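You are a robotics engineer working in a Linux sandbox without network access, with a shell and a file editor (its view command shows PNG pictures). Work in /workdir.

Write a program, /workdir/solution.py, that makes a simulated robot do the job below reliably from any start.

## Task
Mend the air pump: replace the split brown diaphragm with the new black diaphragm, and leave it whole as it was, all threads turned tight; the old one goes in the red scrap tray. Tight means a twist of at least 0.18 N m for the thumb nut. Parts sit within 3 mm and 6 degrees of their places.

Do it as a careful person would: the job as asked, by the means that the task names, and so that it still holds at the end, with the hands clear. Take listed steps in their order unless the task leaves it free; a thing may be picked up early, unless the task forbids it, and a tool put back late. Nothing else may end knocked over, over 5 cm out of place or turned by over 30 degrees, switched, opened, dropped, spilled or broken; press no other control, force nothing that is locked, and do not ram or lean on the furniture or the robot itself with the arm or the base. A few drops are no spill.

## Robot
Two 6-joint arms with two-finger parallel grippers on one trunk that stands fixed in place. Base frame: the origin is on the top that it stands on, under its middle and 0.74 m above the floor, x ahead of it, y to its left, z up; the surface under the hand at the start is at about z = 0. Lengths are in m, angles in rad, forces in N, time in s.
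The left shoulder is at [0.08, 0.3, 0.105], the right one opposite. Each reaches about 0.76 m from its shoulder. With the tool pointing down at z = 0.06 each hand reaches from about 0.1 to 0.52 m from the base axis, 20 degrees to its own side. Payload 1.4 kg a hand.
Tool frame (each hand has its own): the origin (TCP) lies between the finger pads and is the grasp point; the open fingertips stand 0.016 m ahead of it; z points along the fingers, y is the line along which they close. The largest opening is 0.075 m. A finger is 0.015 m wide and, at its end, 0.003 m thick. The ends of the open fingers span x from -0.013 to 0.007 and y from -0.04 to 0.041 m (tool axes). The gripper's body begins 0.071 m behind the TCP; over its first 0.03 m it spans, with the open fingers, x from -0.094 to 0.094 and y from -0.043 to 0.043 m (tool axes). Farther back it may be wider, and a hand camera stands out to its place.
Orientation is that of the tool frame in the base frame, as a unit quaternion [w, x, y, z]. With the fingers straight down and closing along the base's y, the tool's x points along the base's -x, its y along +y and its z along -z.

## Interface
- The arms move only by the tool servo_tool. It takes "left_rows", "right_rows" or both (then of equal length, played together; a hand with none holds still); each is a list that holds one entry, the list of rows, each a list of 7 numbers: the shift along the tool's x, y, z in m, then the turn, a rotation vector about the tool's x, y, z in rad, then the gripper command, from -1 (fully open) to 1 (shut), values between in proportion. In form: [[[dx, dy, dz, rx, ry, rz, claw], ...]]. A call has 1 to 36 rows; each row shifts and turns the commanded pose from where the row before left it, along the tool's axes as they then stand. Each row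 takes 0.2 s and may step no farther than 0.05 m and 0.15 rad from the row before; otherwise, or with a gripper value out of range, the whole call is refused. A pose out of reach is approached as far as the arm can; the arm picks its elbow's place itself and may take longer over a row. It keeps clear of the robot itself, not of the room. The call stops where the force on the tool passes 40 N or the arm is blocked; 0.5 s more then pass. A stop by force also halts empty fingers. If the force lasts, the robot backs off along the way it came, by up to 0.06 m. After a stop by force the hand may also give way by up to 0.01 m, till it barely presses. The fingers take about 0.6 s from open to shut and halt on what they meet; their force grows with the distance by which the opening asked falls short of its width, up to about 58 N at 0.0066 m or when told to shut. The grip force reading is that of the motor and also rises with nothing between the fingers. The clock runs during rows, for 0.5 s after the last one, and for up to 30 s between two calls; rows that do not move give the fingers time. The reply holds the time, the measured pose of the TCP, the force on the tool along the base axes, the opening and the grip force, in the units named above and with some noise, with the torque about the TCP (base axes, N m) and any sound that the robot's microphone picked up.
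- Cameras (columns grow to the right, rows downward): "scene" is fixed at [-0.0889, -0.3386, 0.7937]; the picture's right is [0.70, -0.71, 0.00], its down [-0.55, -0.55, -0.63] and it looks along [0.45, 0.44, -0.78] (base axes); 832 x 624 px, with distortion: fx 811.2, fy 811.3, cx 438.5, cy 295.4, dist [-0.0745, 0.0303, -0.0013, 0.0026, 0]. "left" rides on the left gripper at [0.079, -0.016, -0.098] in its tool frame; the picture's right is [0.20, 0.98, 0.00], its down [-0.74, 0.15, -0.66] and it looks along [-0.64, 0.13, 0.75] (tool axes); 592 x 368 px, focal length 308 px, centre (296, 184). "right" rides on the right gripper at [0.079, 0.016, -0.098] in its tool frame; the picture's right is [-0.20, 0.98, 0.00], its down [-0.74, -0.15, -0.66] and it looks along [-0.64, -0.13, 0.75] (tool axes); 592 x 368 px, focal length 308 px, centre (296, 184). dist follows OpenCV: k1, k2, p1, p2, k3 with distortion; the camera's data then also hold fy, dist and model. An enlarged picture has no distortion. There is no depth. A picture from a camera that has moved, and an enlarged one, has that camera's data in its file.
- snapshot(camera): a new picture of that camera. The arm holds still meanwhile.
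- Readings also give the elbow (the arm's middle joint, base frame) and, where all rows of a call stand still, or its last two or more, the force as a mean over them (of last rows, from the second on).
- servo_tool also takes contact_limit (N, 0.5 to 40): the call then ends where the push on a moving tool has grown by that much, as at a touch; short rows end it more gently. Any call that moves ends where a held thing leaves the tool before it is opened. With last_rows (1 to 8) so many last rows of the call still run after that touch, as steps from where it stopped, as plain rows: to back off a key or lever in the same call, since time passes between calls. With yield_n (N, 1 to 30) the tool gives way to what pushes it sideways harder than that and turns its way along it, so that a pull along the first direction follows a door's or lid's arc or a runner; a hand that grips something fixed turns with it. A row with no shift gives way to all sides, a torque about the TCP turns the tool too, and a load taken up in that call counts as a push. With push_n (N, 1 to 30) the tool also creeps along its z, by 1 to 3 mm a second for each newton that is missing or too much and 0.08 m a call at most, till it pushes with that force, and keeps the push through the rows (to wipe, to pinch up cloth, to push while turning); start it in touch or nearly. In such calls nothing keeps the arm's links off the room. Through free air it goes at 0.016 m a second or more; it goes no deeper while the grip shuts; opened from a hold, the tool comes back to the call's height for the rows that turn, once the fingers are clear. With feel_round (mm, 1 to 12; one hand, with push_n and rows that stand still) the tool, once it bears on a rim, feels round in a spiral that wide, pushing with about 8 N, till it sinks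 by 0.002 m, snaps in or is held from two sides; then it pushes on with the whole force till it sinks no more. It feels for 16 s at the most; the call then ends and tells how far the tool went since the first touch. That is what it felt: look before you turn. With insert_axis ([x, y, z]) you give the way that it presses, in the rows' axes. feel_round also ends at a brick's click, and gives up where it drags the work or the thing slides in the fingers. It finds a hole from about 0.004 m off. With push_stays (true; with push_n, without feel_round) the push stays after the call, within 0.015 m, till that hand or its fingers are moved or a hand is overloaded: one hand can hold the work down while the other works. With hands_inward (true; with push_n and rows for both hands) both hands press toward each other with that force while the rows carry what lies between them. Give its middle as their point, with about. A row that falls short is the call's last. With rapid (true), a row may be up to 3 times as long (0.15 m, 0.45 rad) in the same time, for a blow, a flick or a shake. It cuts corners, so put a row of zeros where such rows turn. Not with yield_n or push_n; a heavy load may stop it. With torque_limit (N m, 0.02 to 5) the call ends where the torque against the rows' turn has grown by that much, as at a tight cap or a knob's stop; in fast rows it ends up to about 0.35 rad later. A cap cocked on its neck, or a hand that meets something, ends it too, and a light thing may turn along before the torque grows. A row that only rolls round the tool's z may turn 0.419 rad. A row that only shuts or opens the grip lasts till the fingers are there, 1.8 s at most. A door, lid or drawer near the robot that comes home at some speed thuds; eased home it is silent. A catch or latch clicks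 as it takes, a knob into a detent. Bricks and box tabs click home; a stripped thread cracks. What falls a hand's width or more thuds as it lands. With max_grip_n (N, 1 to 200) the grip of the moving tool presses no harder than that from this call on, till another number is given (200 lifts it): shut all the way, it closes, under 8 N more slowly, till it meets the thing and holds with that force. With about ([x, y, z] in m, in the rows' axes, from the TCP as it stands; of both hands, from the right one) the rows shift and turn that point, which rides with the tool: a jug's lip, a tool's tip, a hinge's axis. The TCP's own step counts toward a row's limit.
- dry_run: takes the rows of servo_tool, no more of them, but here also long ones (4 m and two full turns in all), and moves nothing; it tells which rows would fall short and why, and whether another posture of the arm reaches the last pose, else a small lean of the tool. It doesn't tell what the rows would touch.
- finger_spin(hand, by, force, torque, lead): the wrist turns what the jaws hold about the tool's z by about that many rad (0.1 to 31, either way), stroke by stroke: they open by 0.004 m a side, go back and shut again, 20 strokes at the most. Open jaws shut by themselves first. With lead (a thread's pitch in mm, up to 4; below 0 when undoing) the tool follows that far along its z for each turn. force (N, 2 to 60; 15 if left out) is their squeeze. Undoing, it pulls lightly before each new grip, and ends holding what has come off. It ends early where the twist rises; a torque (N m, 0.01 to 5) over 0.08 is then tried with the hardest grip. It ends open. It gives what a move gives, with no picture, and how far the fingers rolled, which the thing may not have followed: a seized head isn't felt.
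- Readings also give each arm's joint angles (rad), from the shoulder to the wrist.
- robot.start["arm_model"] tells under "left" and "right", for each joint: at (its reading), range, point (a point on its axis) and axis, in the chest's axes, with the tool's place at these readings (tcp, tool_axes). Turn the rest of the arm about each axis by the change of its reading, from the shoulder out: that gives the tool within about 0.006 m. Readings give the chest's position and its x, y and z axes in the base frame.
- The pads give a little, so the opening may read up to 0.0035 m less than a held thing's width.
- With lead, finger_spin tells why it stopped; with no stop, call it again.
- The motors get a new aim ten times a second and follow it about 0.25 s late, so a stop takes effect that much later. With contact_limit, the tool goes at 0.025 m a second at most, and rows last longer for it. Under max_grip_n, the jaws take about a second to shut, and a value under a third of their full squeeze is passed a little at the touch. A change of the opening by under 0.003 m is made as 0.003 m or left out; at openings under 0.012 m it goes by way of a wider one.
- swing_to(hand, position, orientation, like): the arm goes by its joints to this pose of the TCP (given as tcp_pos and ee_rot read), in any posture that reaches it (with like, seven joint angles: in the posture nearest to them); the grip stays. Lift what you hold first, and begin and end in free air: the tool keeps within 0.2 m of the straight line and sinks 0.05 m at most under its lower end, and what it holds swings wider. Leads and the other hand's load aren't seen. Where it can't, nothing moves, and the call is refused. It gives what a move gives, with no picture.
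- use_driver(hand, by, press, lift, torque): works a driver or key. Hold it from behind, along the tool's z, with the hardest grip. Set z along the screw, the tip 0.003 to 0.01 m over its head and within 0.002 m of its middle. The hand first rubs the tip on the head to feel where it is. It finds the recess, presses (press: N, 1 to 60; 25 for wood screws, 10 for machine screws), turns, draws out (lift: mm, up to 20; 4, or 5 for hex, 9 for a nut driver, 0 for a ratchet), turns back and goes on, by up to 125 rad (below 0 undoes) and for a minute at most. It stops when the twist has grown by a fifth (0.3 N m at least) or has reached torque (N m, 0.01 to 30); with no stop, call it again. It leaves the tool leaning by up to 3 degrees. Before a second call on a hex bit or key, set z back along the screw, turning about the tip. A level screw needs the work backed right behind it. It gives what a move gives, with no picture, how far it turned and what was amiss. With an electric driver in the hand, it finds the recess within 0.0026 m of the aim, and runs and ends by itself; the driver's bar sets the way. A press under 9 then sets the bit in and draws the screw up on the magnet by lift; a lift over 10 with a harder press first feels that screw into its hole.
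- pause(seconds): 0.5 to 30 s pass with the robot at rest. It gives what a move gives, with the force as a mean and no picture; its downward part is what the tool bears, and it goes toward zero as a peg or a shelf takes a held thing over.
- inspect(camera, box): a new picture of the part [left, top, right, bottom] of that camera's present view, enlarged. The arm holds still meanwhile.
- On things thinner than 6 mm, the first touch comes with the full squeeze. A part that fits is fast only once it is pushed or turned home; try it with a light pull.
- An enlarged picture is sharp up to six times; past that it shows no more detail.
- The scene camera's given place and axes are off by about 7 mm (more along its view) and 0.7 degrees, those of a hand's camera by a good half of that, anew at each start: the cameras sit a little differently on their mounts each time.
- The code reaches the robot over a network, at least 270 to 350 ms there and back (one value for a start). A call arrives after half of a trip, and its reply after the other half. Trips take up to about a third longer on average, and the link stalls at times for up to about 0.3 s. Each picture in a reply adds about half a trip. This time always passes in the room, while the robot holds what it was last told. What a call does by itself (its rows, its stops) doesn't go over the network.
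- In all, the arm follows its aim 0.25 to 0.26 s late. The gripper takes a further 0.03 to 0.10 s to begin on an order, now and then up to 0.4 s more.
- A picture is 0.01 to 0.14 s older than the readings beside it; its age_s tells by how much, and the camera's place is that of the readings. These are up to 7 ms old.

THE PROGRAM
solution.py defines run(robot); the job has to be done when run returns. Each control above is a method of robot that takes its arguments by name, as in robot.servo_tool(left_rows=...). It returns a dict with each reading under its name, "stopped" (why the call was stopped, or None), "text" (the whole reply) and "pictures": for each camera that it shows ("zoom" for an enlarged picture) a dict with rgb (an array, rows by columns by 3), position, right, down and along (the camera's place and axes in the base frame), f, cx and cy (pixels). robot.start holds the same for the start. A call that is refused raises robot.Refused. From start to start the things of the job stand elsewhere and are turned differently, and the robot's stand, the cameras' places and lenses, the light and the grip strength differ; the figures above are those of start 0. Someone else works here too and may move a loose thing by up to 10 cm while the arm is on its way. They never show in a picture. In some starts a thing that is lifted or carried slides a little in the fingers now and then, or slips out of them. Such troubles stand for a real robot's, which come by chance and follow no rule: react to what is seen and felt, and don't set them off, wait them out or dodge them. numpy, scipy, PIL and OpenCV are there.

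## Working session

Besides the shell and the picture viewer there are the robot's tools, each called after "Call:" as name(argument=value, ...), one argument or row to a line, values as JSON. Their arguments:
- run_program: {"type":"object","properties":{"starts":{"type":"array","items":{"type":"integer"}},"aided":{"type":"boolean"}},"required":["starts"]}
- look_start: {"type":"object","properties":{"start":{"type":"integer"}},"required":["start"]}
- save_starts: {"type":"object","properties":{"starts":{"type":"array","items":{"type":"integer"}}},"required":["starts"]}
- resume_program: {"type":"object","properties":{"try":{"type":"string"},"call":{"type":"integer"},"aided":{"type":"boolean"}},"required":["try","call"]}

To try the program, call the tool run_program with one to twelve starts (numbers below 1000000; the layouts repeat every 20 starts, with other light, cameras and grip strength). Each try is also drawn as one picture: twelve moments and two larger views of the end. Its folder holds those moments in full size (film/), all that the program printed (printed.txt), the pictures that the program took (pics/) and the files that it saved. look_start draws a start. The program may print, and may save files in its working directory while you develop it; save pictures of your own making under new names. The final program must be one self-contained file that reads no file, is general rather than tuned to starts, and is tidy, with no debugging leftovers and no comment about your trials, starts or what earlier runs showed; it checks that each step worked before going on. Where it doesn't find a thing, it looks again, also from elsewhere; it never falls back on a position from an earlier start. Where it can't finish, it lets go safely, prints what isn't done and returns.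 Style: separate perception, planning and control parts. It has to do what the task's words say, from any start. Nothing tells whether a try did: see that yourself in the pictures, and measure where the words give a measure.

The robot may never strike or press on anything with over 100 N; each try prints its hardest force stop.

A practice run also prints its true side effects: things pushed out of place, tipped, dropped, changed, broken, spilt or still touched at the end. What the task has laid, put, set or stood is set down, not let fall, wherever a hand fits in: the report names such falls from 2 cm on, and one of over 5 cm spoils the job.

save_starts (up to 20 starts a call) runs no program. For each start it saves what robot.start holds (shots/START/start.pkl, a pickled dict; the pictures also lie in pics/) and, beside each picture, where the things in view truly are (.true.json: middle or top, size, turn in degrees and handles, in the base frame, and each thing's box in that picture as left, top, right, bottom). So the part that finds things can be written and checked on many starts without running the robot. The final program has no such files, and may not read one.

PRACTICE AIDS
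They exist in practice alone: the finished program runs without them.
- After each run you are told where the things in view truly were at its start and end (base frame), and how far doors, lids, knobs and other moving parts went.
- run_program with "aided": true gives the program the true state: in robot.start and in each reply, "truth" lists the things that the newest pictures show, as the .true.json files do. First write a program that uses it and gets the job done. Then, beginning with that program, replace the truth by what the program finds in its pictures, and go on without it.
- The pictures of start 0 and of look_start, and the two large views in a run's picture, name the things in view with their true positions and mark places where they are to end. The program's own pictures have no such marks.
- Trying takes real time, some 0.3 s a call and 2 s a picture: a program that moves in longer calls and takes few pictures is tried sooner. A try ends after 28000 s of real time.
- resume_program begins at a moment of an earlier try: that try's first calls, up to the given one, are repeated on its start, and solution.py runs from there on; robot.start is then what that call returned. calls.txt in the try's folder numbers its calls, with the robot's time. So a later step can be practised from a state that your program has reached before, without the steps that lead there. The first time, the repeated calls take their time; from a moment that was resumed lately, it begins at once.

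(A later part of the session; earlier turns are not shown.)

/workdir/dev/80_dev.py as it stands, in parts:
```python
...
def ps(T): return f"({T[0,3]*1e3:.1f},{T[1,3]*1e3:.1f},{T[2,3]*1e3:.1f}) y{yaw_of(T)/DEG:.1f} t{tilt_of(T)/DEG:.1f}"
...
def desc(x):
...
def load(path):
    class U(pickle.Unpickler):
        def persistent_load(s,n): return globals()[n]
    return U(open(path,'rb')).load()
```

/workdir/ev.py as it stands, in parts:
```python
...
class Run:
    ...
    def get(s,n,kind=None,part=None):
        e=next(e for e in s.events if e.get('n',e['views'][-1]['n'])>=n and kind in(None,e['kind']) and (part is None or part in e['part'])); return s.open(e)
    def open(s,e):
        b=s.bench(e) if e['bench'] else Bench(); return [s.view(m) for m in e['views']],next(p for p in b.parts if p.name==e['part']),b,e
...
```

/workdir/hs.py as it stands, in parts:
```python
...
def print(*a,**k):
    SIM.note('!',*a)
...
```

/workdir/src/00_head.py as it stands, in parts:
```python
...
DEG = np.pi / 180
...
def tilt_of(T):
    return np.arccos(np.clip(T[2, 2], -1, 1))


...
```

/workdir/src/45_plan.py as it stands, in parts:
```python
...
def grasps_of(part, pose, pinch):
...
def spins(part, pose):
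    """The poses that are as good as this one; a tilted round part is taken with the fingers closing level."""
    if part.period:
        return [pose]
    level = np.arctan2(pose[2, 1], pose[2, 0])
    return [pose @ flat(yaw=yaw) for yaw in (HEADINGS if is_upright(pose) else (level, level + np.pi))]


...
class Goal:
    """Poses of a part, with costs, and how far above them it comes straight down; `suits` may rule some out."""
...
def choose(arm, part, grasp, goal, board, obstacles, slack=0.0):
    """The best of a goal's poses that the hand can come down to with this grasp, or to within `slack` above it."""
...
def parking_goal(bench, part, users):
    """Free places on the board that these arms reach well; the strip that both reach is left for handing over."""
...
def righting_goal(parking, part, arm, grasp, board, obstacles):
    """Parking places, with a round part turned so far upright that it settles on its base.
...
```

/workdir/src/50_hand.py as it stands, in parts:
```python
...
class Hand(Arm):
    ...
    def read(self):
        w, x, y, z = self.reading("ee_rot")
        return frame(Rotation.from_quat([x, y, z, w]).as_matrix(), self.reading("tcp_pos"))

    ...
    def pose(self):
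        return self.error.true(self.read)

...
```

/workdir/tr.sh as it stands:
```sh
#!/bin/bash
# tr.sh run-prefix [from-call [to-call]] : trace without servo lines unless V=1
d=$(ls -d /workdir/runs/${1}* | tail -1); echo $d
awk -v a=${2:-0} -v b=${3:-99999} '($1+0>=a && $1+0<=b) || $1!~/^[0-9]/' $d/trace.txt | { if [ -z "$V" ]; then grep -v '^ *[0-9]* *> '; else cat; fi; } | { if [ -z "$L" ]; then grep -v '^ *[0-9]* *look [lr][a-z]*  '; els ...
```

```bash
cd /workdir; V=1 ./tr.sh 056_start60 145 180 | grep -v leads | cut -c1-220; V=1 ./tr.sh 056_start73 30 51 | grep -v leads | cut -c1-220
```

```text
/workdir/runs/056_start60
 146 > l 12r rapid=True [281.9 5.8 96.8] F [-2.2 3.2 -2.4] Mz 0.04 gap 40.8 
 147 > l 1r [281.7 5.8 95.6] F [1.5 -1.6 0.] Mz -0.01 gap 40.8 
 148 confirm pump L0.93 S0.85 n274 v0.48 (303.7,73.9,9.0) y72.8 t0.0 d [-0. -0. 0.]
 148 seated thumb nut 1 L0.95 S0.69 n117 [-0. 0.2 5. -0.2 0.1 -0.]
 149 > l 1r max_grip_n=30 [281.2 6.8 95.5] F [1.8 -1.6 0.7] Mz 0.02 gap 25.0 
 150 > l 12r rapid=True torque_limit=0.2 [286.1 5.2 94.8] F [3.8 -2.1 1.9] Mz -0.05 gap 25.0 
 151 > l 1r [285.4 5.1 94.1] F [0.8 -0.4 -1.] Mz 0.0 gap 41.0 
 153 > l 12r rapid=True [282.9 6.5 95.6] F [3.4 -5.3 0.5] Mz -0.01 gap 41.0 
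 154 > l 1r [280.2 6.2 95.9] F [0.6 0.2 -0.1] Mz -0.04 gap 41.0 
 155 confirm pump L0.92 S0.87 n277 v0.48 (303.6,73.9,9.0) y72.8 t0.0 d [-0. -0. -0.]
 155 seated thumb nut 1 L0.95 S0.70 n118 [-0.2 0.3 5.5 -0.5 0.1 -0.]
 156 > l 1r max_grip_n=30 [279.8 6.4 96.] F [0.7 0.3 0.4] Mz 0.01 gap 24.3 
 157 > l 12r rapid=True torque_limit=0.2 [286. 4.9 94.7] F [5.1 -4.4 1.4] Mz -0.04 gap 24.3 
 157 lift_nut left thumb nut 1
 158 > l 4r [286.2 6.7 99.3] F [-0.2 0.2 -1.5] Mz 0.0 gap 24.3 
 159 held thumb nut 1 gap24.3 [0.8 -0.1 19.4] L0.88 S0.76 n40 [0. 0.1 0.8 0.4] | slip L0.88 S0.80 n42 [-0. 0.1 0.8 0.8]
 159 pump_stays_down thumb nut 1 0.009000 -> True 
 160 > l 2r [286.6 5.8 114.8] F [-0.2 0. -2.] Mz -0.03 gap 24.3 
 160 = -> True 
 160 park thumb nut 1
 160 reach_for left -> reach c0.2 (327.2,247.2,9.0) y-89.6 t0.0 tool[-89.6 -0.9 0.3] 
 160 set_down left reach c0.2 (327.2,247.2,9.0) y-89.6 t0.0 tool[-89.6 -0.9 0.3] 0.025
 161 > l 36r [334.5 238.8 54.7] F [2.8 -1.2 1.4] Mz 0.01 gap 0.0 stopped in row 36 (left hand): the held thing left the tool; the commanded pose is now the measured one [
 161 !!! Trouble: the thumb nut 1 has slipped out of the left hand.
 161 === STEP 6 find the thumb nut 1 | real 407s cpu 38s sim 331s
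 161 make_safe 
 162 > l 6r [335.2 239.4 109.6] F [-3.8 0.5 -2.5] Mz -0.02 gap 0.0 
 163 > l 28r [253.9 -0.3 124.7] F [-0.7 1.7 -0.1] Mz -0.02 gap 0.0 
 164 examine thumb nut 1 [324. 206. 21.]
 165 > l 7r [275.9 81.5 122.5] F [0.5 -1.4 0.7] Mz 0.03 gap 0.0 
 168 > l 34r [456.8 183.8 122.3] F [-0.5 0.4 0.9] Mz 0.01 gap 0.0 
 170 search thumb nut 1 -> L0.89 S0.55 n260 v1.00 (331.3,212.1,25.0) y180.0 t180.0 [1.3s]
 170 === STEP 7 stand the thumb nut 1 in a free place | real 434s cpu 45s sim 355s
 170 park thumb nut 1
 170 plan thumb nut 1 -> None 
 170 !!! Trouble: the thumb nut 1 seems to lie where no hand can move it.
 170 === STEP 8 find the thumb nut 1 | real 435s cpu 46s sim 355s
 170 make_safe 
 171 > l 22r [314.8 221.9 120.] F [1.2 0.1 0.2] Mz 0.02 gap 0.0 
 172 examine thumb nut 1 [327. 215. 21.]
 173 > l 18r [314. 83.7 123.3] F [-1.8 1.2 -0.7] Mz -0.04 gap 0.0 
 176 > l 14r [214. 166.3 121.9] F [0.4 -0.2 1.2] Mz 0.05 gap 0.0 
 178 search thumb nut 1 -> L0.88 S0.59 n295 v1.00 (331.2,212.1,25.0) y180.0 t180.0 [1.3s]
 178 === STEP 9 stand the thumb nut 1 in a free place | real 462s cpu 52s sim 378s
 178 park thumb nut 1
 178 plan thumb nut 1 -> None 
 178 !!! Trouble: the thumb nut 1 seems to lie where no hand can move it.
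 178 === STEP 10 find the thumb nut 1 | real 463s cpu 53s sim 378s
 178 make_safe 
 179 > l 11r [319.2 229.3 118.5] F [-1.2 -0.5 -0.7] Mz -0.01 gap 0.0 
/workdir/runs/056_start73
  31 > r 17r [223.3 -132.2 118.5] F [-0.2 -0.4 -0.8] Mz -0.04 gap 74.5 
  33 search scrap tray -> L0.68 S0.82 n230 v1.00 (241.7,-114.2,9.0) y88.8 t0.0 
  33 === STEP 4 find the new diaphragm | real 82s cpu 11s sim 71s
  33 examine new diaphragm [244. 130. 15.]
  34 > r 31r [249.6 -414.7 175.] F [0.6 0.3 0.8] Mz -0.02 gap 74.5 
  35 > l 36r [314. 204.8 130.2] F [2.2 -0.2 1.4] Mz -0.03 gap 74.5 
  36 > l 4r [307.7 182.2 127.3] F [0.3 0.1 -0.2] Mz 0.0 gap 74.5 
  39 > l 22r [196. 178.2 122.5] F [0.6 0. 0.2] Mz 0.03 gap 74.5 
  41 search new diaphragm -> None [2.0s]
  41 search new diaphragm -> None 
  41 examine new diaphragm [215. 123. 21.]
  42 > l 4r [159.3 141. 123.5] F [1.5 -0.9 0.] Mz 0.01 gap 74.5 
  45 > l 22r [258.8 185.9 124.3] F [-0.4 -0.3 -0.3] Mz 0.02 gap 74.5 
  47 search new diaphragm -> L0.58 S0.50 n216 v0.52 (175.5,109.6,66.0) y-7.1 t126.4 [3.5s]
  47 === STEP 5 stand the new diaphragm in a free place | real 158s cpu 24s sim 114s
  47 park new diaphragm
  48 > dry every row is in reach
  48 plan new diaphragm -> transfer left c12.0 reach c2.0 (175.5,109.6,66.0) y-20.3 t126.4 tool[159.7 35. 0.] 
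  48 pick new diaphragm transfer left c12.0 reach c2.0 (175.5,109.6,66.0) y-20.3 t126.4 tool[159.7 35. 0.]
  48 approach left new diaphragm (166.2,113.1,69.8) y-20.3 t145.0
  49 > l 1r [258.8 185.8 124.1] F [0.3 0.2 -0.8] Mz 0.02 gap 43.5 
  49 !!! Trouble: there is no clear way for the left hand.
  49 === STEP 6 stand the new diaphragm in a free place | real 164s cpu 25s sim 122s
  49 make_safe 
  49 park new diaphragm
  50 > dry every row is in reach
  50 plan new diaphragm -> transfer left c12.0 reach c2.0 (175.5,109.6,66.0) y-20.3 t126.4 tool[159.7 35. 0.] [1.1s]
  50 pick new diaphragm transfer left c12.0 reach c2.0 (175.5,109.6,66.0) y-20.3 t126.4 tool[159.7 35. 0.]
  50 approach left new diaphragm (166.2,113.1,69.8) y-20.3 t145.0
  50 !!! Trouble: there is no clear way for the left hand.
  50 === STEP 7 stand the new diaphragm in a free place | real 168s cpu 27s sim 122s
  50 make_safe 
  50 park new diaphragm
  51 > dry every row is in reach
  51 plan new diaphragm -> transfer left c12.0 reach c2.0 (175.5,109.6,66.0) y-20.3 t126.4 tool[159.7 35. 0.] [1.2s]
  51 pick new diaphragm transfer left c12.0 reach c2.0 (175.5,109.6,66.0) y-20.3 t126.4 tool[159.7 35. 0.]
  51 approach left new diaphragm (166.2,113.1,69.8) y-20.3 t145.0
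  51 !!! Trouble: there is no clear way for the left hand.
  51 === STEP 8 stand the new diaphragm in a free place | real 171s cpu 28s sim 122s
  51 make_safe 
  51 park new diaphragm
```

View /workdir/runs/056_start60/film.png

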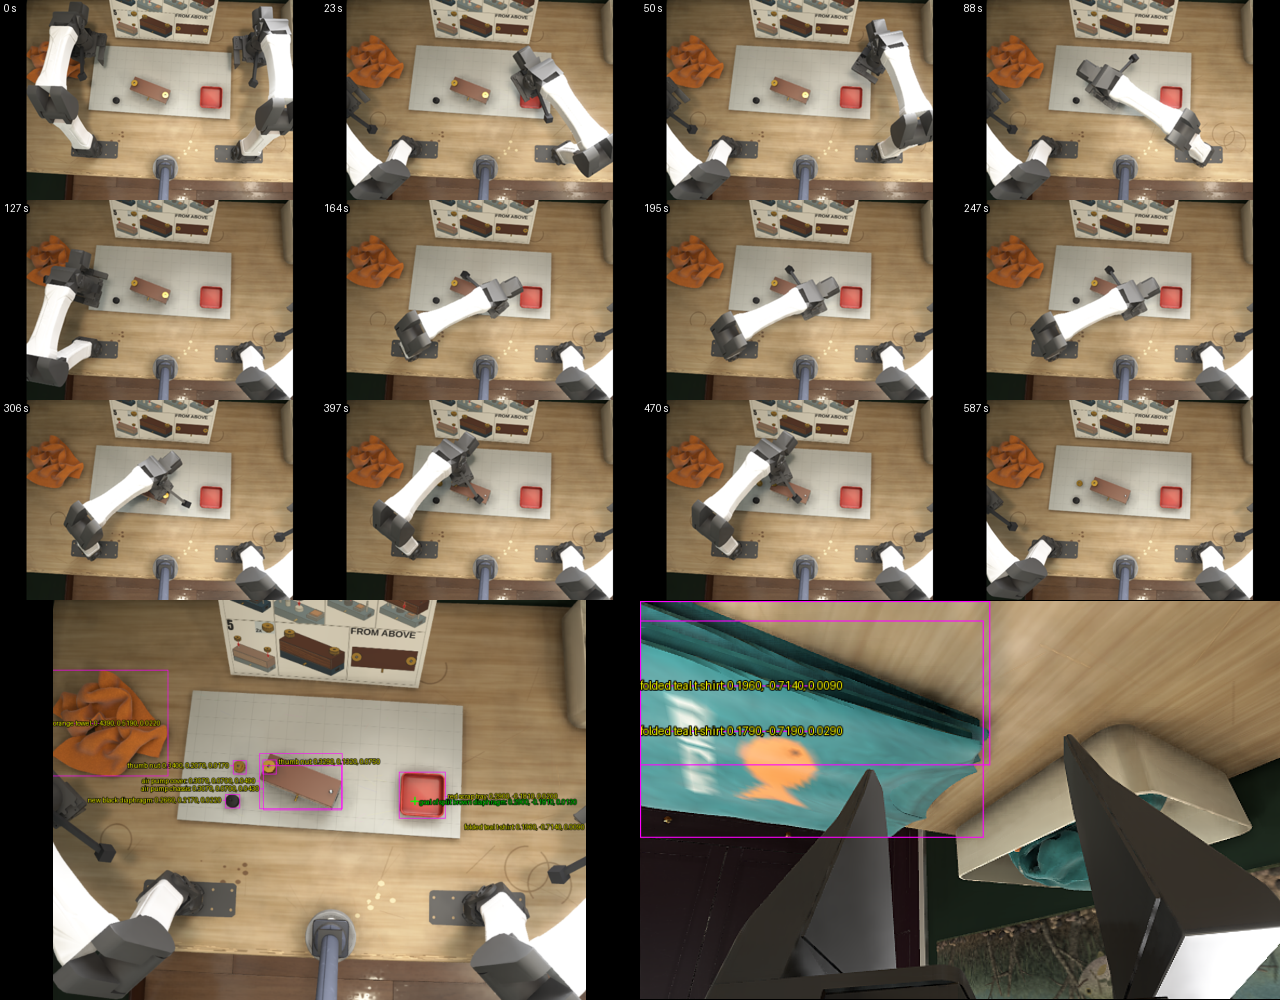

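```bash
cd /workdir; cat dev/80_dev.py | sed -n 1,130p
```

```text
# ---------------------------------------------------------------- dev only
import copyreg, pickle, time, os, sys, traceback
np.set_printoptions(precision=2, suppress=True, linewidth=200)
SC=np.array([1e3,1e3,1e3,57.3,57.3,57.3])
def pad(): _print('.'+' '*2500+'.')
def ypr(T): return np.round(Rotation.from_matrix(T[:3,:3]@np.diag([-1.,1,-1])).as_euler('ZYX',degrees=True),1)
def ps(T): return f"({T[0,3]*1e3:.1f},{T[1,3]*1e3:.1f},{T[2,3]*1e3:.1f}) y{yaw_of(T)/DEG:.1f} t{tilt_of(T)/DEG:.1f}"
class G: n=0; k=0; stop=999; depth=0; truth=None; t0=time.time(); out=open('trace.txt','w'); last=None; reg=True; time=0
def say(*a): _print(f"{G.n:4d} {'  '*G.depth}"+' '.join(str(x) for x in a),file=G.out,flush=True)
def extra(r): return [l[:260] for l in r['text'].split('\n') if not l.startswith(('left_','right_','time','chest','left joints','right joints'))]
class Counting:
    def __init__(s,robot): s.__dict__.update(robot=robot,start=robot.start,Refused=robot.Refused)
    def __getattr__(s,k):
        f=getattr(s.robot,k)
        def g(*a,**kw):
            G.n+=1; r=f(*a,**kw); G.last=r; G.time=r.get('time',G.time)
            if k=='servo_tool':
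                side='left' if 'left_rows' in kw else 'right'; x=extra(r)
                say(f"> {side[0]} {len(kw[side+'_rows'][0])}r",*[f'{a}={b}' for a,b in kw.items() if 'rows' not in a],np.round(np.array(r[side+'_tcp_pos'])*1e3,1),'F',np.array(r[side+'_ft_force']),'Mz',r[side+'_wrist_torque'][2],'gap',round(r[side+'_finger_gap']*1e3,1),r['stopped'] or '',x or '')
            elif k=='dry_run': say('> dry',r['text'][:110])
            if r.get('truth'): G.truth=r['truth']
            return r
        return g
def desc(x):
    if isinstance(x,Part): return x.name
    if isinstance(x,Hand): return x.side
    if isinstance(x,np.ndarray) and x.shape==(4,4): return ps(x)
    if isinstance(x,np.ndarray) and x.shape==(3,): return str(np.round(x*1e3))
    if isinstance(x,Sighting): return f"L{x.likeness:.2f} S{x.support:.2f} n{x.found:.0f} v{x.shown:.2f} {'' if x.good else 'BAD '}{ps(x.pose)}"
    if isinstance(x,(bool,float,int,str,type(None),np.floating,np.bool_)): return str(x)[:8]
    if isinstance(x,Reach): return f'reach c{x.cost:.1f} {ps(x.pose)} tool{ypr(x.tool)}'
    if isinstance(x,Transfer): return f'transfer {x.arm.side} c{x.cost:.1f} {desc(x.pick)}'
    if isinstance(x,Strokes): return f'strokes {x.arm.side} c{x.cost:.1f} {x.low/DEG:.0f}..{x.high/DEG:.0f} lean{np.arccos(-x.grasp[2,2])/DEG:.0f}'
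    if isinstance(x,Hold): return f'hold {x.arm.side} {x.spot*1e3} {ypr(x.tool)}'
    return ''
def trace(owner,name,enter=True):
    f=globals()[name] if owner is None else getattr(owner,name)
    def g(*a,**k):
        args=' '.join(d for d in map(desc,a) if d); t=time.process_time()
        if enter: say(name,args)
        G.depth+=1
        try: r=f(*a,**k)
        finally: G.depth-=1
        if not enter or desc(r) not in('','None'): say('=' if enter else name,'' if enter else args,'->',desc(r),f'[{time.process_time()-t:.1f}s]' if time.process_time()-t>1 else '')
        return r
    globals().__setitem__(name,g) if owner is None else setattr(owner,name,g)
RAW={n:globals()[n] for n in 'search leads sight_again sight_seated sight_held sight_stud fit_mount register find_board intruder'.split()}
for n in 'examine approach pick set_down park fetch line_up engage let_go unscrew lift_nut twist look_inside hold_down pull_off push_home start_nut make_safe feel_height'.split():
    trace(next(c for c in (Station,Handling,Job) if n in c.__dict__),n)
trace(Handling,'plan',False); trace(Handling,'reach_for',False); trace(Job,'fits_both',False)
def tag(v): v.n=G.n; return v
def vmeta(v): return dict(n=v.n,f=v.f,centre=v.centre,given=v.given,pose=v.pose,grey=v.grey,mount=v.mount,covered=cv2.imencode('.png',v.covered)[1])
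def snap(bench): return dict(board=bench.board,parts={p.name:dict(pose=p.pose,sits=p.sits,seat=p.seat,lost=p.lost,astray=p.astray) for p in bench.parts})
def record(kind,views,part,bench,**more):
    with open('events.pkl','ab') as f: pickle.dump(dict(kind=kind,views=[vmeta(v) for v in views],part=part.name,bench=bench and snap(bench),truth=G.truth,n=G.n,**more),f)
_picture,_look,_close=Hand.picture,Hand.look,Hand.close_up
def register(view,board): G.reg=RAW['register'](view,board); return G.reg
def find_board(view): r=RAW['find_board'](view); say('find_board',G.reg,desc(r)); return r
def look(h,board):
    before=h.pose; v=_look(h,board); say('look',h.side,'' if G.reg else 'UNREG',np.round(v.tool[:3,3]*1e3,1),ypr(v.tool),'innov',np.round(difference(before,v.tool)*SC,1),*(['load',np.round(difference(h.load.seat,inv(G.bench.pump.pose)@h.load.pose)*SC,1)[:3]] if h.load else [])); return v
def sight_again(views,part,bench):
    record('confirm',views,part,bench); x=RAW['sight_again'](views,part,bench); y=x or Sighting(Likeness(views,part,bench),part.pose)
    say('confirm',part.name,desc(y),'d',np.round(difference(part.pose,y.pose)*SC,1)[[0,1,5]]); return x
def search(views,part,bench): record('search',views,part,bench); return RAW['search'](views,part,bench)
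def leads(view,part,bench):
    record('leads',[view],part,bench); t=time.process_time(); r=RAW['leads'](view,part,bench); say('leads',part.name,'@',view.n,[(round(float(s),2),*np.round(p*1e3).astype(int).tolist()) for s,p in r],f'[{time.process_time()-t:.1f}s]'); return r
def sight_seated(views,part,bench):
    record('seated',views,part,bench); r=RAW['sight_seated'](views,part,bench)
    say('seated',part.name,*([f"L{r.likeness:.2f} S{r.support:.2f} n{r.found:.0f}",np.round(difference(part.seat,inv(bench.pump.pose)@r.pose)*SC,1)] if r else ['NONE']))
    return r
def sight_held(views,part,tool,grasp,gap,slipped):
    if not slipped: record('held',views,part,None,tool=tool,grasp=grasp,gap=gap)
    r=RAW['sight_held'](views,part,tool,grasp,gap,slipped); d=np.round(difference(np.eye(4),inv(tool)@r.pose)*SC,1)[[0,1,2,4]]; t=f"L{r.likeness:.2f} S{r.support:.2f} n{r.found:.0f}{'' if r.good else ' BAD'} {d}"
    if slipped: say('held',part.name,f'gap{gap*1e3:.1f}',np.round(grasp[:3,3]*1e3,1),G.steady,'| slip',t)
    G.steady=t; return r
def sight_stud(views,nut,bench):
    record('stud',views,nut,bench); r=RAW['sight_stud'](views,nut,bench); say('stud',r[:3,3]*1e3,'same' if r is nut.seat else ''); return r
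def fit_mount(views,given): r=RAW['fit_mount'](views,given); say('mount',r[0][:3,3]*1e3,given[:3,3]*1e3,round(r[1],2)); return r
for n in 'search plan_strokes pump_stays_down'.split(): trace(None,n,False)
Hand.picture,Hand.look,Hand.close_up=(lambda h: tag(_picture(h))),look,(lambda h,v,p: tag(_close(h,v,p)))
class P(pickle.Pickler):
    def persistent_id(s,o):
        if isinstance(o,type) and globals().get(o.__name__) is o and o.__module__==P.__module__: return o.__name__
        if isinstance(o,Kind): return next(k for k,v in globals().items() if v is o)
        if isinstance(o,Counting): return 'ROBOT'
    def reducer_override(s,o):
        if type(o).__module__==P.__module__ and not isinstance(o,type) and hasattr(o,'__dict__'):
            d=dict(o.__dict__)
            if isinstance(o,View): d={k:v for k,v in d.items() if k not in('tones','gradients')}; d['matches']={}
            if isinstance(o,Hand): d['reply']={a:b for a,b in o.reply.items() if a!='pictures'}
            if isinstance(o,Job): d['tests_stood']=list(o.tests_stood.items()); d['idle_twists']=list(o.idle_twists.values()); d['recent']=o.recent if any(p.lost for p in o.bench.parts) else []
            return copyreg._reconstructor,(type(o),object,None),d
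        return NotImplemented
class Stop(Exception): pass
_attempt=Job.attempt
def attempt(job,action):
    if isinstance(action,partial) and action.func.__name__=='do':
        if (G.stop in action.args[0].name if isinstance(G.stop,str) else G.k>=G.stop): raise Stop
        P(open(f'step{G.k}.ck','wb')).dump((G.n,job)); say('=== STEP',G.k,action.args[0].name,f'| real {time.time()-G.t0:.0f}s cpu {time.process_time():.0f}s sim {G.time:.0f}s'); G.k+=1
    return _attempt(job,action)
Job.attempt=attempt
def main(robot,resume=None,stop=999,hook=None):
    robot=globals()['ROBOT']=Counting(robot); G.stop=stop
    try:
        if resume:
            G.n,job=load(resume); G.k=int(resume.split('step')[1][:-3]); job.tests_stood=Counter(dict(job.tests_stood)); job.idle_twists=dict(zip(job.hands,job.idle_twists))
        else: job=Job(robot)
        G.bench=job.bench
        if hook: hook(job)
        try: job.work()
        except Stop: pass
        undone=[s.name for s in job.steps()]
        job.finish(); say('=== END','DONE' if not undone else 'UNDONE '+undone[0],f'real {time.time()-G.t0:.0f}s cpu {time.process_time():.0f}s sim {G.time:.0f}s')
    except Exception: say('CRASH',traceback.format_exc()); _print('CRASH')

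_print=print
def print(*a,**k):
    if 'file' not in k and a and str(a[0]).startswith('Trouble'): say('!!!',*a)
    else: _print(*a,**k)
def load(path):
    class U(pickle.Unpickler):
        def persistent_load(s,n): return globals()[n]
    return U(open(path,'rb')).load()
```

```bash
cd /workdir; cat hs.py; cat > t122.py <<'E'
exec(open('/workdir/ev.py').read())
ims=[]
for run,n in (('056_start60',170),('056_start73',47)):
    r=Run(run); views,part,b,e=r.get(n,'search')
    for v in views: ims.append(cv2.imread(v.file))
cv2.imwrite('v/a.png',np.vstack([np.hstack([cv2.resize(i,(592,368)) for i in ims[:2]]),np.hstack([cv2.resize(i,(592,368)) for i in ims[2:4]])]))
E
python3 t122.py
```

```text
# offline kinematic harness: python3 hs.py [-v] layouts...   (vision stubbed, belief == truth)
import os; os.environ['OMP_NUM_THREADS']='1'
import glob,pickle,json,sys,time,traceback,types
exec(''.join(open(f).read() for f in sorted(glob.glob('/workdir/src/*.py'))))
np.set_printoptions(precision=2,suppress=True,linewidth=200)
V='-v' in sys.argv
def things(s):
    d={}
    for k in (s%20+40,s%20+20,s):
      for c in('left','right','scene'):
        for t in json.load(open(f'/workdir/shots/{k}/pics/000_{c}.true.json'))['things']: d[t['name']]=t
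    return d
def ypr(T): return np.round(Rotation.from_matrix(T[:3,:3]@np.diag([-1.,1,-1])).as_euler('ZYX',degrees=True)).astype(int)
def ps(T): return f"({T[0,3]*1e3:.0f},{T[1,3]*1e3:.0f},{T[2,3]*1e3:.0f})y{yaw_of(T)/DEG:.0f}t{tilt_of(T)/DEG:.0f}"
class Sim:
    class Refused(Exception): pass
    def __init__(s,start):
        s.start=start; s.state={k:v for k,v in start.items() if k!='pictures'}; s.n=0; s.log=[]; s.job=None; s.near=9; s.pulling=False
    def note(s,*a):
        s.log.append(' '.join(map(str,a)))
        if V: _print(s.n,*a)
    def dry_run(s,**k): return dict(text='ok')
    def servo_tool(s,**k):
        s.n+=1; side='left' if 'left_rows' in k else 'right'; h=s.job.hands[side=='right']; rows=k[side+'_rows'][0]
        T=h.read if h.aim is None else None; text=''
        if 'rapid' not in k: assert all(norm(r[:3])<=.05 and norm(r[3:6])<=.15 for r in rows)
        if h.aim is None:
            for r in rows:
                T=T@frame(rot(r[3:6]),r[:3]); room=h.kinematics.inverse(T)[1]
                if room<-.09: s.note('!short',side,ps(T),round(room,2)); break
            x,y,z,w=Rotation.from_matrix(T[:3,:3]).as_quat(); s.state[side+'_ee_rot']=[w,x,y,z]; s.state[side+'_tcp_pos']=list(T[:3,3])
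        else: text='heard: pop snap'
        g=rows[-1][6]; gap=.0375*(1-g)
        if g==1:
            b=s.job.bench
            for p in b.parts[2:]:
                if p is h.load or not p.lost and norm(apply(inv(h.pose)@b.pose_of(p),p.kind.pinch)[1:]-[0,.009])<.016 and abs(apply(inv(h.pose)@b.pose_of(p),p.kind.pinch)[0])<(.07 if p.period else .015) and not(p.sits is not None and b.pump.closed and p in(b.lever,b.old,b.new)): gap=p.kind.width
        s.state[side+'_finger_gap']=gap; s.state[side+'_wrist_torque']=[0,0,.5 if h.aim is not None else 0]
        return dict(s.state,stopped=None,text=text)
def fakeview(h):
    v=types.SimpleNamespace(tool=h.pose,pose=h.pose@h.mount); v.eye=v.pose[:3,3]
    if h.load: h.load.pose=h.pose@h.grasp
    h.robot.n+=1; return v
Hand.look=lambda h,b:fakeview(h); Hand.close_up=lambda h,v,p:v; Hand.picture=fakeview
def _cal(s,h):
    s.use(h); s.travel(h,survey_poses(h)[0],.02); h.calibrated=True
Station.calibrate=_cal
class Sighting:
    def __init__(s,judge,guess,*a): s.pose=guess; s.good=True; s.score=1; s.found=50
def search(views,part,bench): return Sighting(None,part.pose)
sight_again=search
def leads(view,part,bench): return [(1,apply(part.pose,part.kind.pinch))]
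def sight_seated(views,part,bench): return Sighting(None,bench.pump.pose@part.sits)
def sight_held(views,part,tool,*a): return Sighting(None,tool)
def sight_stud(views,nut,bench): return nut.seat
def pump_stays_down(*a): return True
def intruder(*a): return None
class Likeness:
    def __init__(s,views,*a): s.views=views
    def __call__(s,pose): return 1,np.ones(1)
def _unscrew(s,nut):
    nut.sits=raised(nut.seat,THREAD)
    for hand,plan in islice(s.strokes(nut,False),1):
        s.robot.note('strokes',hand.side,round((plan.high-plan.low)/DEG),'lean',round(np.arccos(-plan.grasp[2,2])/DEG))
        s.grip(hand,nut,30); hand.turn(s.bench.pose_of(nut)[:3,3],plan.high-plan.low); s.lift_nut(hand,nut)
Job.unscrew=_unscrew
def _fit(s,nut):
    if nut.sits is None: s.start_nut(nut)
    for hand,plan in islice(s.strokes(nut,True),1):
        s.grip(hand,nut,30); hand.turn(s.bench.pose_of(nut)[:3,3],plan.low-plan.high); hand.open(.041); hand.move(raised(hand.pose,.025)); nut.sits=nut.seat; s.tests_stood[nut]+=1
Job.fit_nut=_fit; Handling.feel_height=lambda *a:None
def wrapm(cls,name,before=None,after=None):
    f=getattr(cls,name)
    def g(s,*a,**k):
        if before: before(s,*a)
        r=f(s,*a,**k)
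        if after: after(s,*a)
        return r
    setattr(cls,name,g)
wrapm(Handling,'pick',lambda s,p,plan:s.robot.note('pick',p.name,plan.arm.side[0],ps(plan.pick.pose),ypr(plan.pick.tool)))
def settle(s,p):
    if not p.period and p.pose is not None and not is_upright(p.pose):
        t=tilt_of(p.pose); yaw=np.arctan2(p.pose[1,2],p.pose[0,2]); lv=s.bench.levels(p.pose[None,:3,3],p)[0]
        p.pose=flat(*p.pose[:2,3],lv,yaw)@p.resting(0 if t<(55 if p.kind is not NUT else 35)*DEG else 131*DEG if t>105*DEG else np.pi/2)
wrapm(Handling,'set_down',lambda s,h,r,rise:s.robot.note('down',h.load.name,ps(r.pose),ypr(r.tool)))
wrapm(Station,'forget',settle)
wrapm(Handling,'engage',lambda s,h,p,r:s.robot.note('engage',p.name,h.side[0],ypr(r.tool)))
wrapm(Job,'hold_down',lambda s,h:s.robot.note('hold',h.arm.side[0],h.spot*1e3,ypr(h.tool)))
wrapm(Job,'do',lambda s,step:V and _print('==',step.name))
_print=print
def print(*a,**k):
    SIM.note('!',*a)
def world(s):
    global SIM
    d=things(s); SIM=sim=Sim(pickle.load(open(f'/workdir/shots/{s}/start.pkl','rb'))); job=sim.job=Job(sim)
    b=d['grey project board']; bench=job.bench; bench.board=flat(*b['centre'][:2],0,b['yaw']*DEG); c=d['air pump chassis']; bench.pump.pose=flat(*c['centre'][:2],.009,c['yaw']*DEG)
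    t=d.get('red scrap tray'); bench.tray.pose=flat(*t['centre'][:2],.009,t['yaw']*DEG) if t else bench.board@flat(.215,-.06,.009)
    n=d.get('new black diaphragm')
    if n:
        tl=n['tilt']*DEG; bench.new.pose=flat(*n['centre'][:2],.009 if tl==0 else 0,{5:np.pi,6:np.pi,13:-176*DEG,11:-167*DEG}.get(s%20,n['yaw']*DEG))@bench.new.resting(tl)
    else: bench.new.pose=bench.board@flat(-.2,-.08,.009)
    for p in bench.parts: p.lost=False
    return sim,job
def play(s,prepare=None):
    sim,job=world(s); t=time.time()
    if prepare: prepare(job)
    job.work(); undone=job.steps(); job.finish(); bad=[l for l in sim.log if l[0]=='!']
    _print(s,'FAIL '+undone[0].name if undone else 'ok',f'{time.time()-t:.0f}s picks',sum(l.startswith('pick') for l in sim.log),f'{len(bad)} {bad[:2]}' if bad else '',flush=True)
    return sim,job
if sys.argv[0].endswith('hs.py'):
    for s in [int(a) for a in sys.argv[1:] if a!='-v']: play(s)
```

View /workdir/v/a.png

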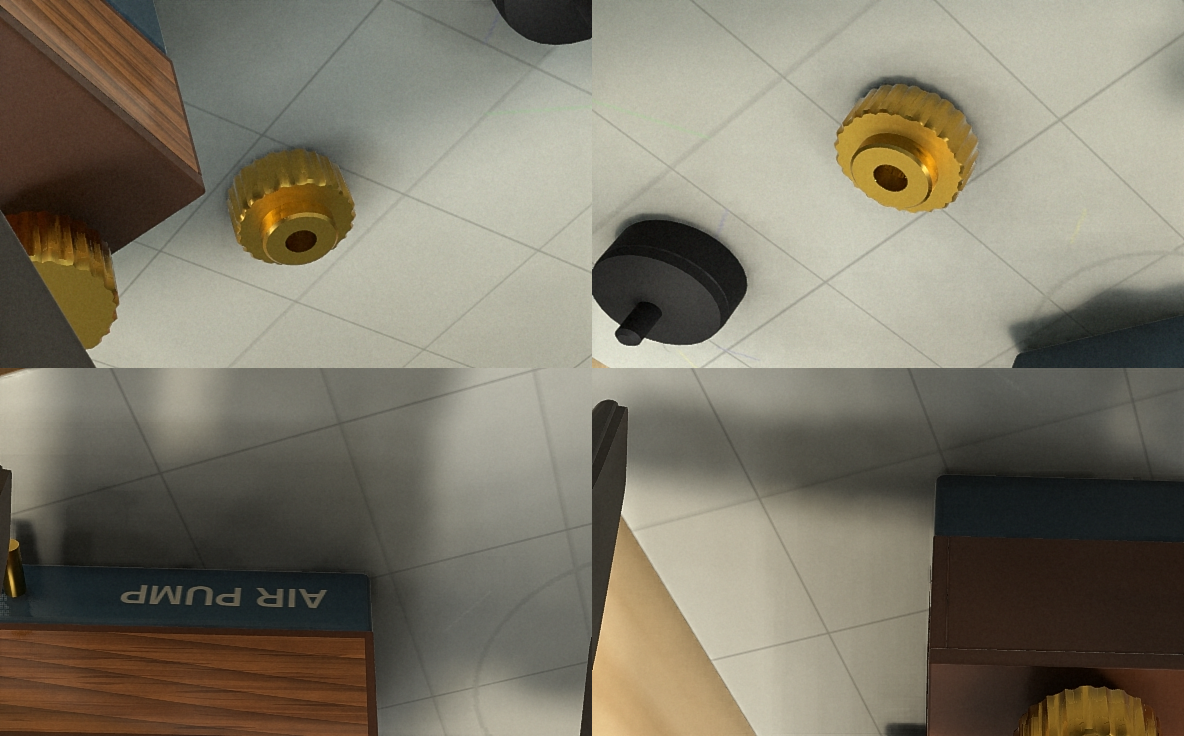

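```bash
cd /workdir; cat off.py | head -20; cat > t123.py <<'E'
exec(open('/workdir/ev.py').read())
n,job=load('/workdir/runs/056_start60/step7.ck')
b=job.bench; nut=b.nuts[0]; print(ps(nut.pose), nut.astray)
obstacles=job.obstacles(nut)
poses=spins(nut,nut.pose); print([ps(p) for p in poses], nut.pose[:3,:3])
for arm in job.hands:
    park=parking_goal(b,nut,[arm]); print(arm.side,len(park.options))
    for g in grasps_of(nut,poses[0],nut.kind.pinch):
        pick=choose(arm,nut,g,Goal([(0,p) for p in poses],.03),b.board,obstacles)
        if pick:
            goal=righting_goal(park,nut,arm,g,b.board,obstacles)
            pl=choose(arm,nut,g,goal,b.board,obstacles); goal.suits=None
            pl2=choose(arm,nut,g,goal,b.board,obstacles)
            print(arm.side,round(np.arctan2(g[2,0],-g[2,2])/DEG),desc(pick),'|',desc(pl),'|',desc(pl2),round(tilt_of(goal.options[0][1])/DEG))
E
python3 t123.py
```

```text
import glob,pickle,json,sys,time
exec(''.join(open(f).read() for f in sorted(glob.glob('/workdir/src/*.py')))+open('/workdir/dev/80_dev.py').read())
def loadlog(run): return pickle.load(open(glob.glob(f'/workdir/runs/{run}*/log.pkl')[0],'rb'))
def mkview(e):
    T=e['given']; v=View(dict(f=e['f'],cx=e['centre'][0]+.5,cy=e['centre'][1]+.5,rgb=e['rgb'],right=T[:3,0],down=T[:3,1],along=T[:3,2],position=T[:3,3])); v.pose=e['pose'].copy(); v.registered=e['registered']; v.tool=v.pose@inv(e['mount']); return v
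def canvas(v,sc=2): return cv2.resize(v.rgb[:,:,::-1],None,fx=sc,fy=sc,interpolation=cv2.INTER_CUBIC)
def dots(im,uv,col,sc=2,r=10):
    for u in uv:
        if np.abs(u).max()<5000: cv2.circle(im,tuple(int(x) for x in((u+.5)*sc-.5)*16),r,col,-1,cv2.LINE_AA,4)
def drawgrid(im,v,B,sc=2):
    P=[[x,y,.009] for x in np.arange(-.28,.281,.04) for y in np.arange(-.145,.145,.004)]+[[x,y,.009] for y in np.arange(-.115,.13,.04) for x in np.arange(-.3,.3,.004)]
    dots(im,v.project(apply(B,P)),(255,0,255),sc,9)
def tile(ims,cols,out):
    h=max(i.shape[0] for i in ims); w=max(i.shape[1] for i in ims); M=np.zeros(((len(ims)+cols-1)//cols*h,cols*w,3),np.uint8)
    for k,i in enumerate(ims): M[k//cols*h:k//cols*h+i.shape[0],k%cols*w:k%cols*w+i.shape[1]]=i
    cv2.imwrite(out,M)
def drawfit(im,v,shapes,T,sc=2,others=()):
    P,uv,n=outline(v,shapes,T,others); d,q=nearest_edges(v,uv,n,1.); ok=(np.abs(d)<1.2)&(q>.3)
    dots(im,uv[ok],(0,255,0),sc); dots(im,uv[~ok],(0,0,255),sc); return im
def paramfit(x0,sig,build,reaches=(4,3,2,1.5,1,1,1)):
(331.3,212.1,25.0) y180.0 t180.0 True
['(331.3,212.1,25.0) y-127.6 t180.0', '(331.3,212.1,25.0) y52.4 t180.0'] [[-1.  0. -0.]
 [ 0.  1. -0.]
 [ 0. -0. -1.]]
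left 240
right 240
```

```bash
cd /workdir; nproc; cat all.sh; V=1 ./tr.sh 056_start67 325 372 | grep -v "leads\| > " | cut -c1-200; ./tr.sh 056_start67 490 530 | grep -v "leads\| > " | cut -c1-200
```

```text
2
#!/bin/bash
cd /workdir; (python3 hs.py 0 1 2 3 4 5 6 7 8 9 > /tmp/a.txt 2>&1 &  python3 hs.py 10 11 12 13 14 15 16 17 18 19 > /tmp/b.txt 2>&1; wait); cat /tmp/a.txt /tmp/b.txt | cut -c1-220
/workdir/runs/056_start67
 326 confirm pump L0.84 S0.74 n320 v0.25 (381.0,36.7,9.0) y-82.0 t0.0 d [-0. -0. 0.]
 326 seated lever L0.99 S0.77 n183 [0. 0.3 0.7 0.4 3.8 0.5]
 329 !!! Trouble: the lever has slipped out of the left hand.
 329 === STEP 9 find the lever | real 784s cpu 59s sim 622s
 329 make_safe 
 333 examine lever [389. -9. 43.]
 340 search lever -> None [6.9s]
 340 search lever -> None [6.4s]
 340 examine lever [324. -30. 13.]
 347 search lever -> L0.69 S0.64 n166 v0.99 (340.3,30.6,24.2) y-102.2 t21.1 [5.1s]
 347 === STEP 10 stand the lever in a free place | real 876s cpu 88s sim 691s
 347 park lever
 347 plan lever -> None 
 347 !!! Trouble: the lever seems to lie where no hand can move it.
 347 === STEP 11 find the lever | real 877s cpu 89s sim 691s
 347 make_safe 
 349 examine lever [310. -1. 13.]
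 355 search lever -> L0.71 S0.63 n187 v0.94 (342.2,30.2,23.9) y-101.6 t24.9 [5.6s]
 355 === STEP 12 stand the lever in a free place | real 911s cpu 100s sim 718s
 355 park lever
 356 plan lever -> transfer left c3.3 reach c1.6 (342.2,30.2,23.9) y-101.6 t24.9 tool[-99.3 18. 22.4] 
 356 pick lever transfer left c3.3 reach c1.6 (342.2,30.2,23.9) y-101.6 t24.9 tool[-99.3 18. 22.4]
 356 approach left lever (331.5,12.2,37.0) y80.7 t151.6
 359 confirm lever L0.65 S0.89 n86 v0.33 (342.1,30.1,23.9) y-101.1 t24.9 d [-0.1 -0.1 0.6]
 361 confirm lever L0.82 S0.87 n123 v0.97 (341.9,30.4,23.9) y-101.0 t24.9 d [-0.2 0.2 0.1]
 363 confirm lever L0.63 S0.76 n161 v1.00 (342.1,30.6,23.9) y-100.9 t24.9 d [0.2 0.3 0.]
 367 held lever gap17.5 [15.9 0. 19.3] L0.83 S0.86 n109 [-0.1 -0.1 -1. 0.3] | slip L0.82 S0.89 n113 [-0.2 -0.1 -1.1 1.1]
 367 reach_for left -> reach c1.7 (257.3,87.5,9.0) y-90.3 t0.0 tool[-90. 5.9 -0.4] 
 367 set_down left reach c1.7 (257.3,87.5,9.0) y-90.3 t0.0 tool[-90. 5.9 -0.4] 0.025
 369 held lever gap17.5 [15.9 0. 19.3] L0.81 S0.87 n111 [-0.1 -0.2 -0.9 0.1] | slip L0.82 S0.87 n109 [0.2 -0.3 -1.2 0.4]
/workdir/runs/056_start67
 492 held lever gap17.5 [-13.6 -0.1 21.1] L0.70 S0.79 n115 [0.1 0.1 -0.1 -0.] | slip L0.69 S0.85 n124 [0.6 0.6 -1.3 0.6]
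 494 held lever gap17.5 [-13.6 -0.1 21.1] L0.71 S0.78 n114 [0.1 0.1 -0.1 -0.1] | slip L0.70 S0.85 n125 [0.6 0.6 -1.3 0.6]
 494 = -> (381.4,40.0,47.0) y-83.0 t0.0 [2.1s]
 495 let_go right lever
 499 confirm pump L0.82 S0.56 n700 v0.40 (381.9,36.8,9.0) y-83.1 t0.0 d [0.1 -0.2 -0.]
 499 seated lever L0.98 S0.74 n425 [-0.5 0.6 1.2 0.5 2.6 0.1]
 499 === STEP 16 fit the cover | real 1216s cpu 126s sim 993s
 499 fetch cover
 500 plan cover -> transfer left c2.4 reach c1.0 (397.2,236.2,9.0) y149.6 t0.0 tool[-30.4 -12. 0.] 
 500 pick cover transfer left c2.4 reach c1.0 (397.2,236.2,9.0) y149.6 t0.0 tool[-30.4 -12. 0.]
 502 approach left cover (395.5,237.2,37.8) y149.6 t168.0
 505 confirm cover L0.07 S0.09 n12 v0.48 BAD (399.5,237.4,9.0) y150.9 t0.0 d [2.3 1.2 1.4]
 505 !!! Trouble: the cover is not to be seen where it was.
 505 === STEP 17 find the cover | real 1228s cpu 126s sim 1011s
 505 make_safe 
 508 examine cover [302. 240. 29.]
 514 search cover -> L0.90 S0.91 n423 v0.96 (317.3,232.2,9.0) y149.8 t0.0 [1.1s]
 514 === STEP 18 fit the cover | real 1248s cpu 132s sim 1031s
 514 fetch cover
 515 plan cover -> transfer left c2.4 reach c1.0 (317.3,232.2,9.0) y149.8 t0.0 tool[-30.2 -12. 0.] 
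 515 pick cover transfer left c2.4 reach c1.0 (317.3,232.2,9.0) y149.8 t0.0 tool[-30.2 -12. 0.]
 515 approach left cover (315.6,233.2,37.8) y149.8 t168.0
 517 confirm cover L0.74 S0.98 n133 v0.49 (317.5,232.1,9.0) y149.8 t0.0 d [0.2 -0.2 0.]
 519 confirm cover L0.68 S0.98 n166 v0.55 (317.6,232.1,9.0) y149.8 t0.0 d [0.1 0. 0.]
 521 confirm cover L0.74 S0.97 n185 v0.60 (317.7,232.2,9.0) y149.8 t0.0 d [0.1 0.1 -0.]
 525 held cover gap55.8 [2.2 0.1 27.5] L0.69 S0.93 n169 [0.1 -0.1 -0.5 0.1] | slip L0.69 S0.93 n169 [0.2 -0.1 -0.6 0.1]
 525 reach_for left -> reach c1.4 (381.9,36.8,31.0) y96.9 t0.0 tool[-82.8 -11.6 -0.4] 
 525 engage left cover reach c1.4 (381.9,36.8,31.0) y96.9 t0.0 tool[-82.8 -11.6 -0.4]
 525 line_up left cover reach c1.4 (381.9,36.8,31.0) y96.9 t0.0 tool[-82.8 -11.6 -0.4]
 528 confirm pump L0.89 S0.68 n772 v1.00 (381.7,36.7,9.0) y-82.9 t0.0 d [-0.2 -0.1 0.2]
```

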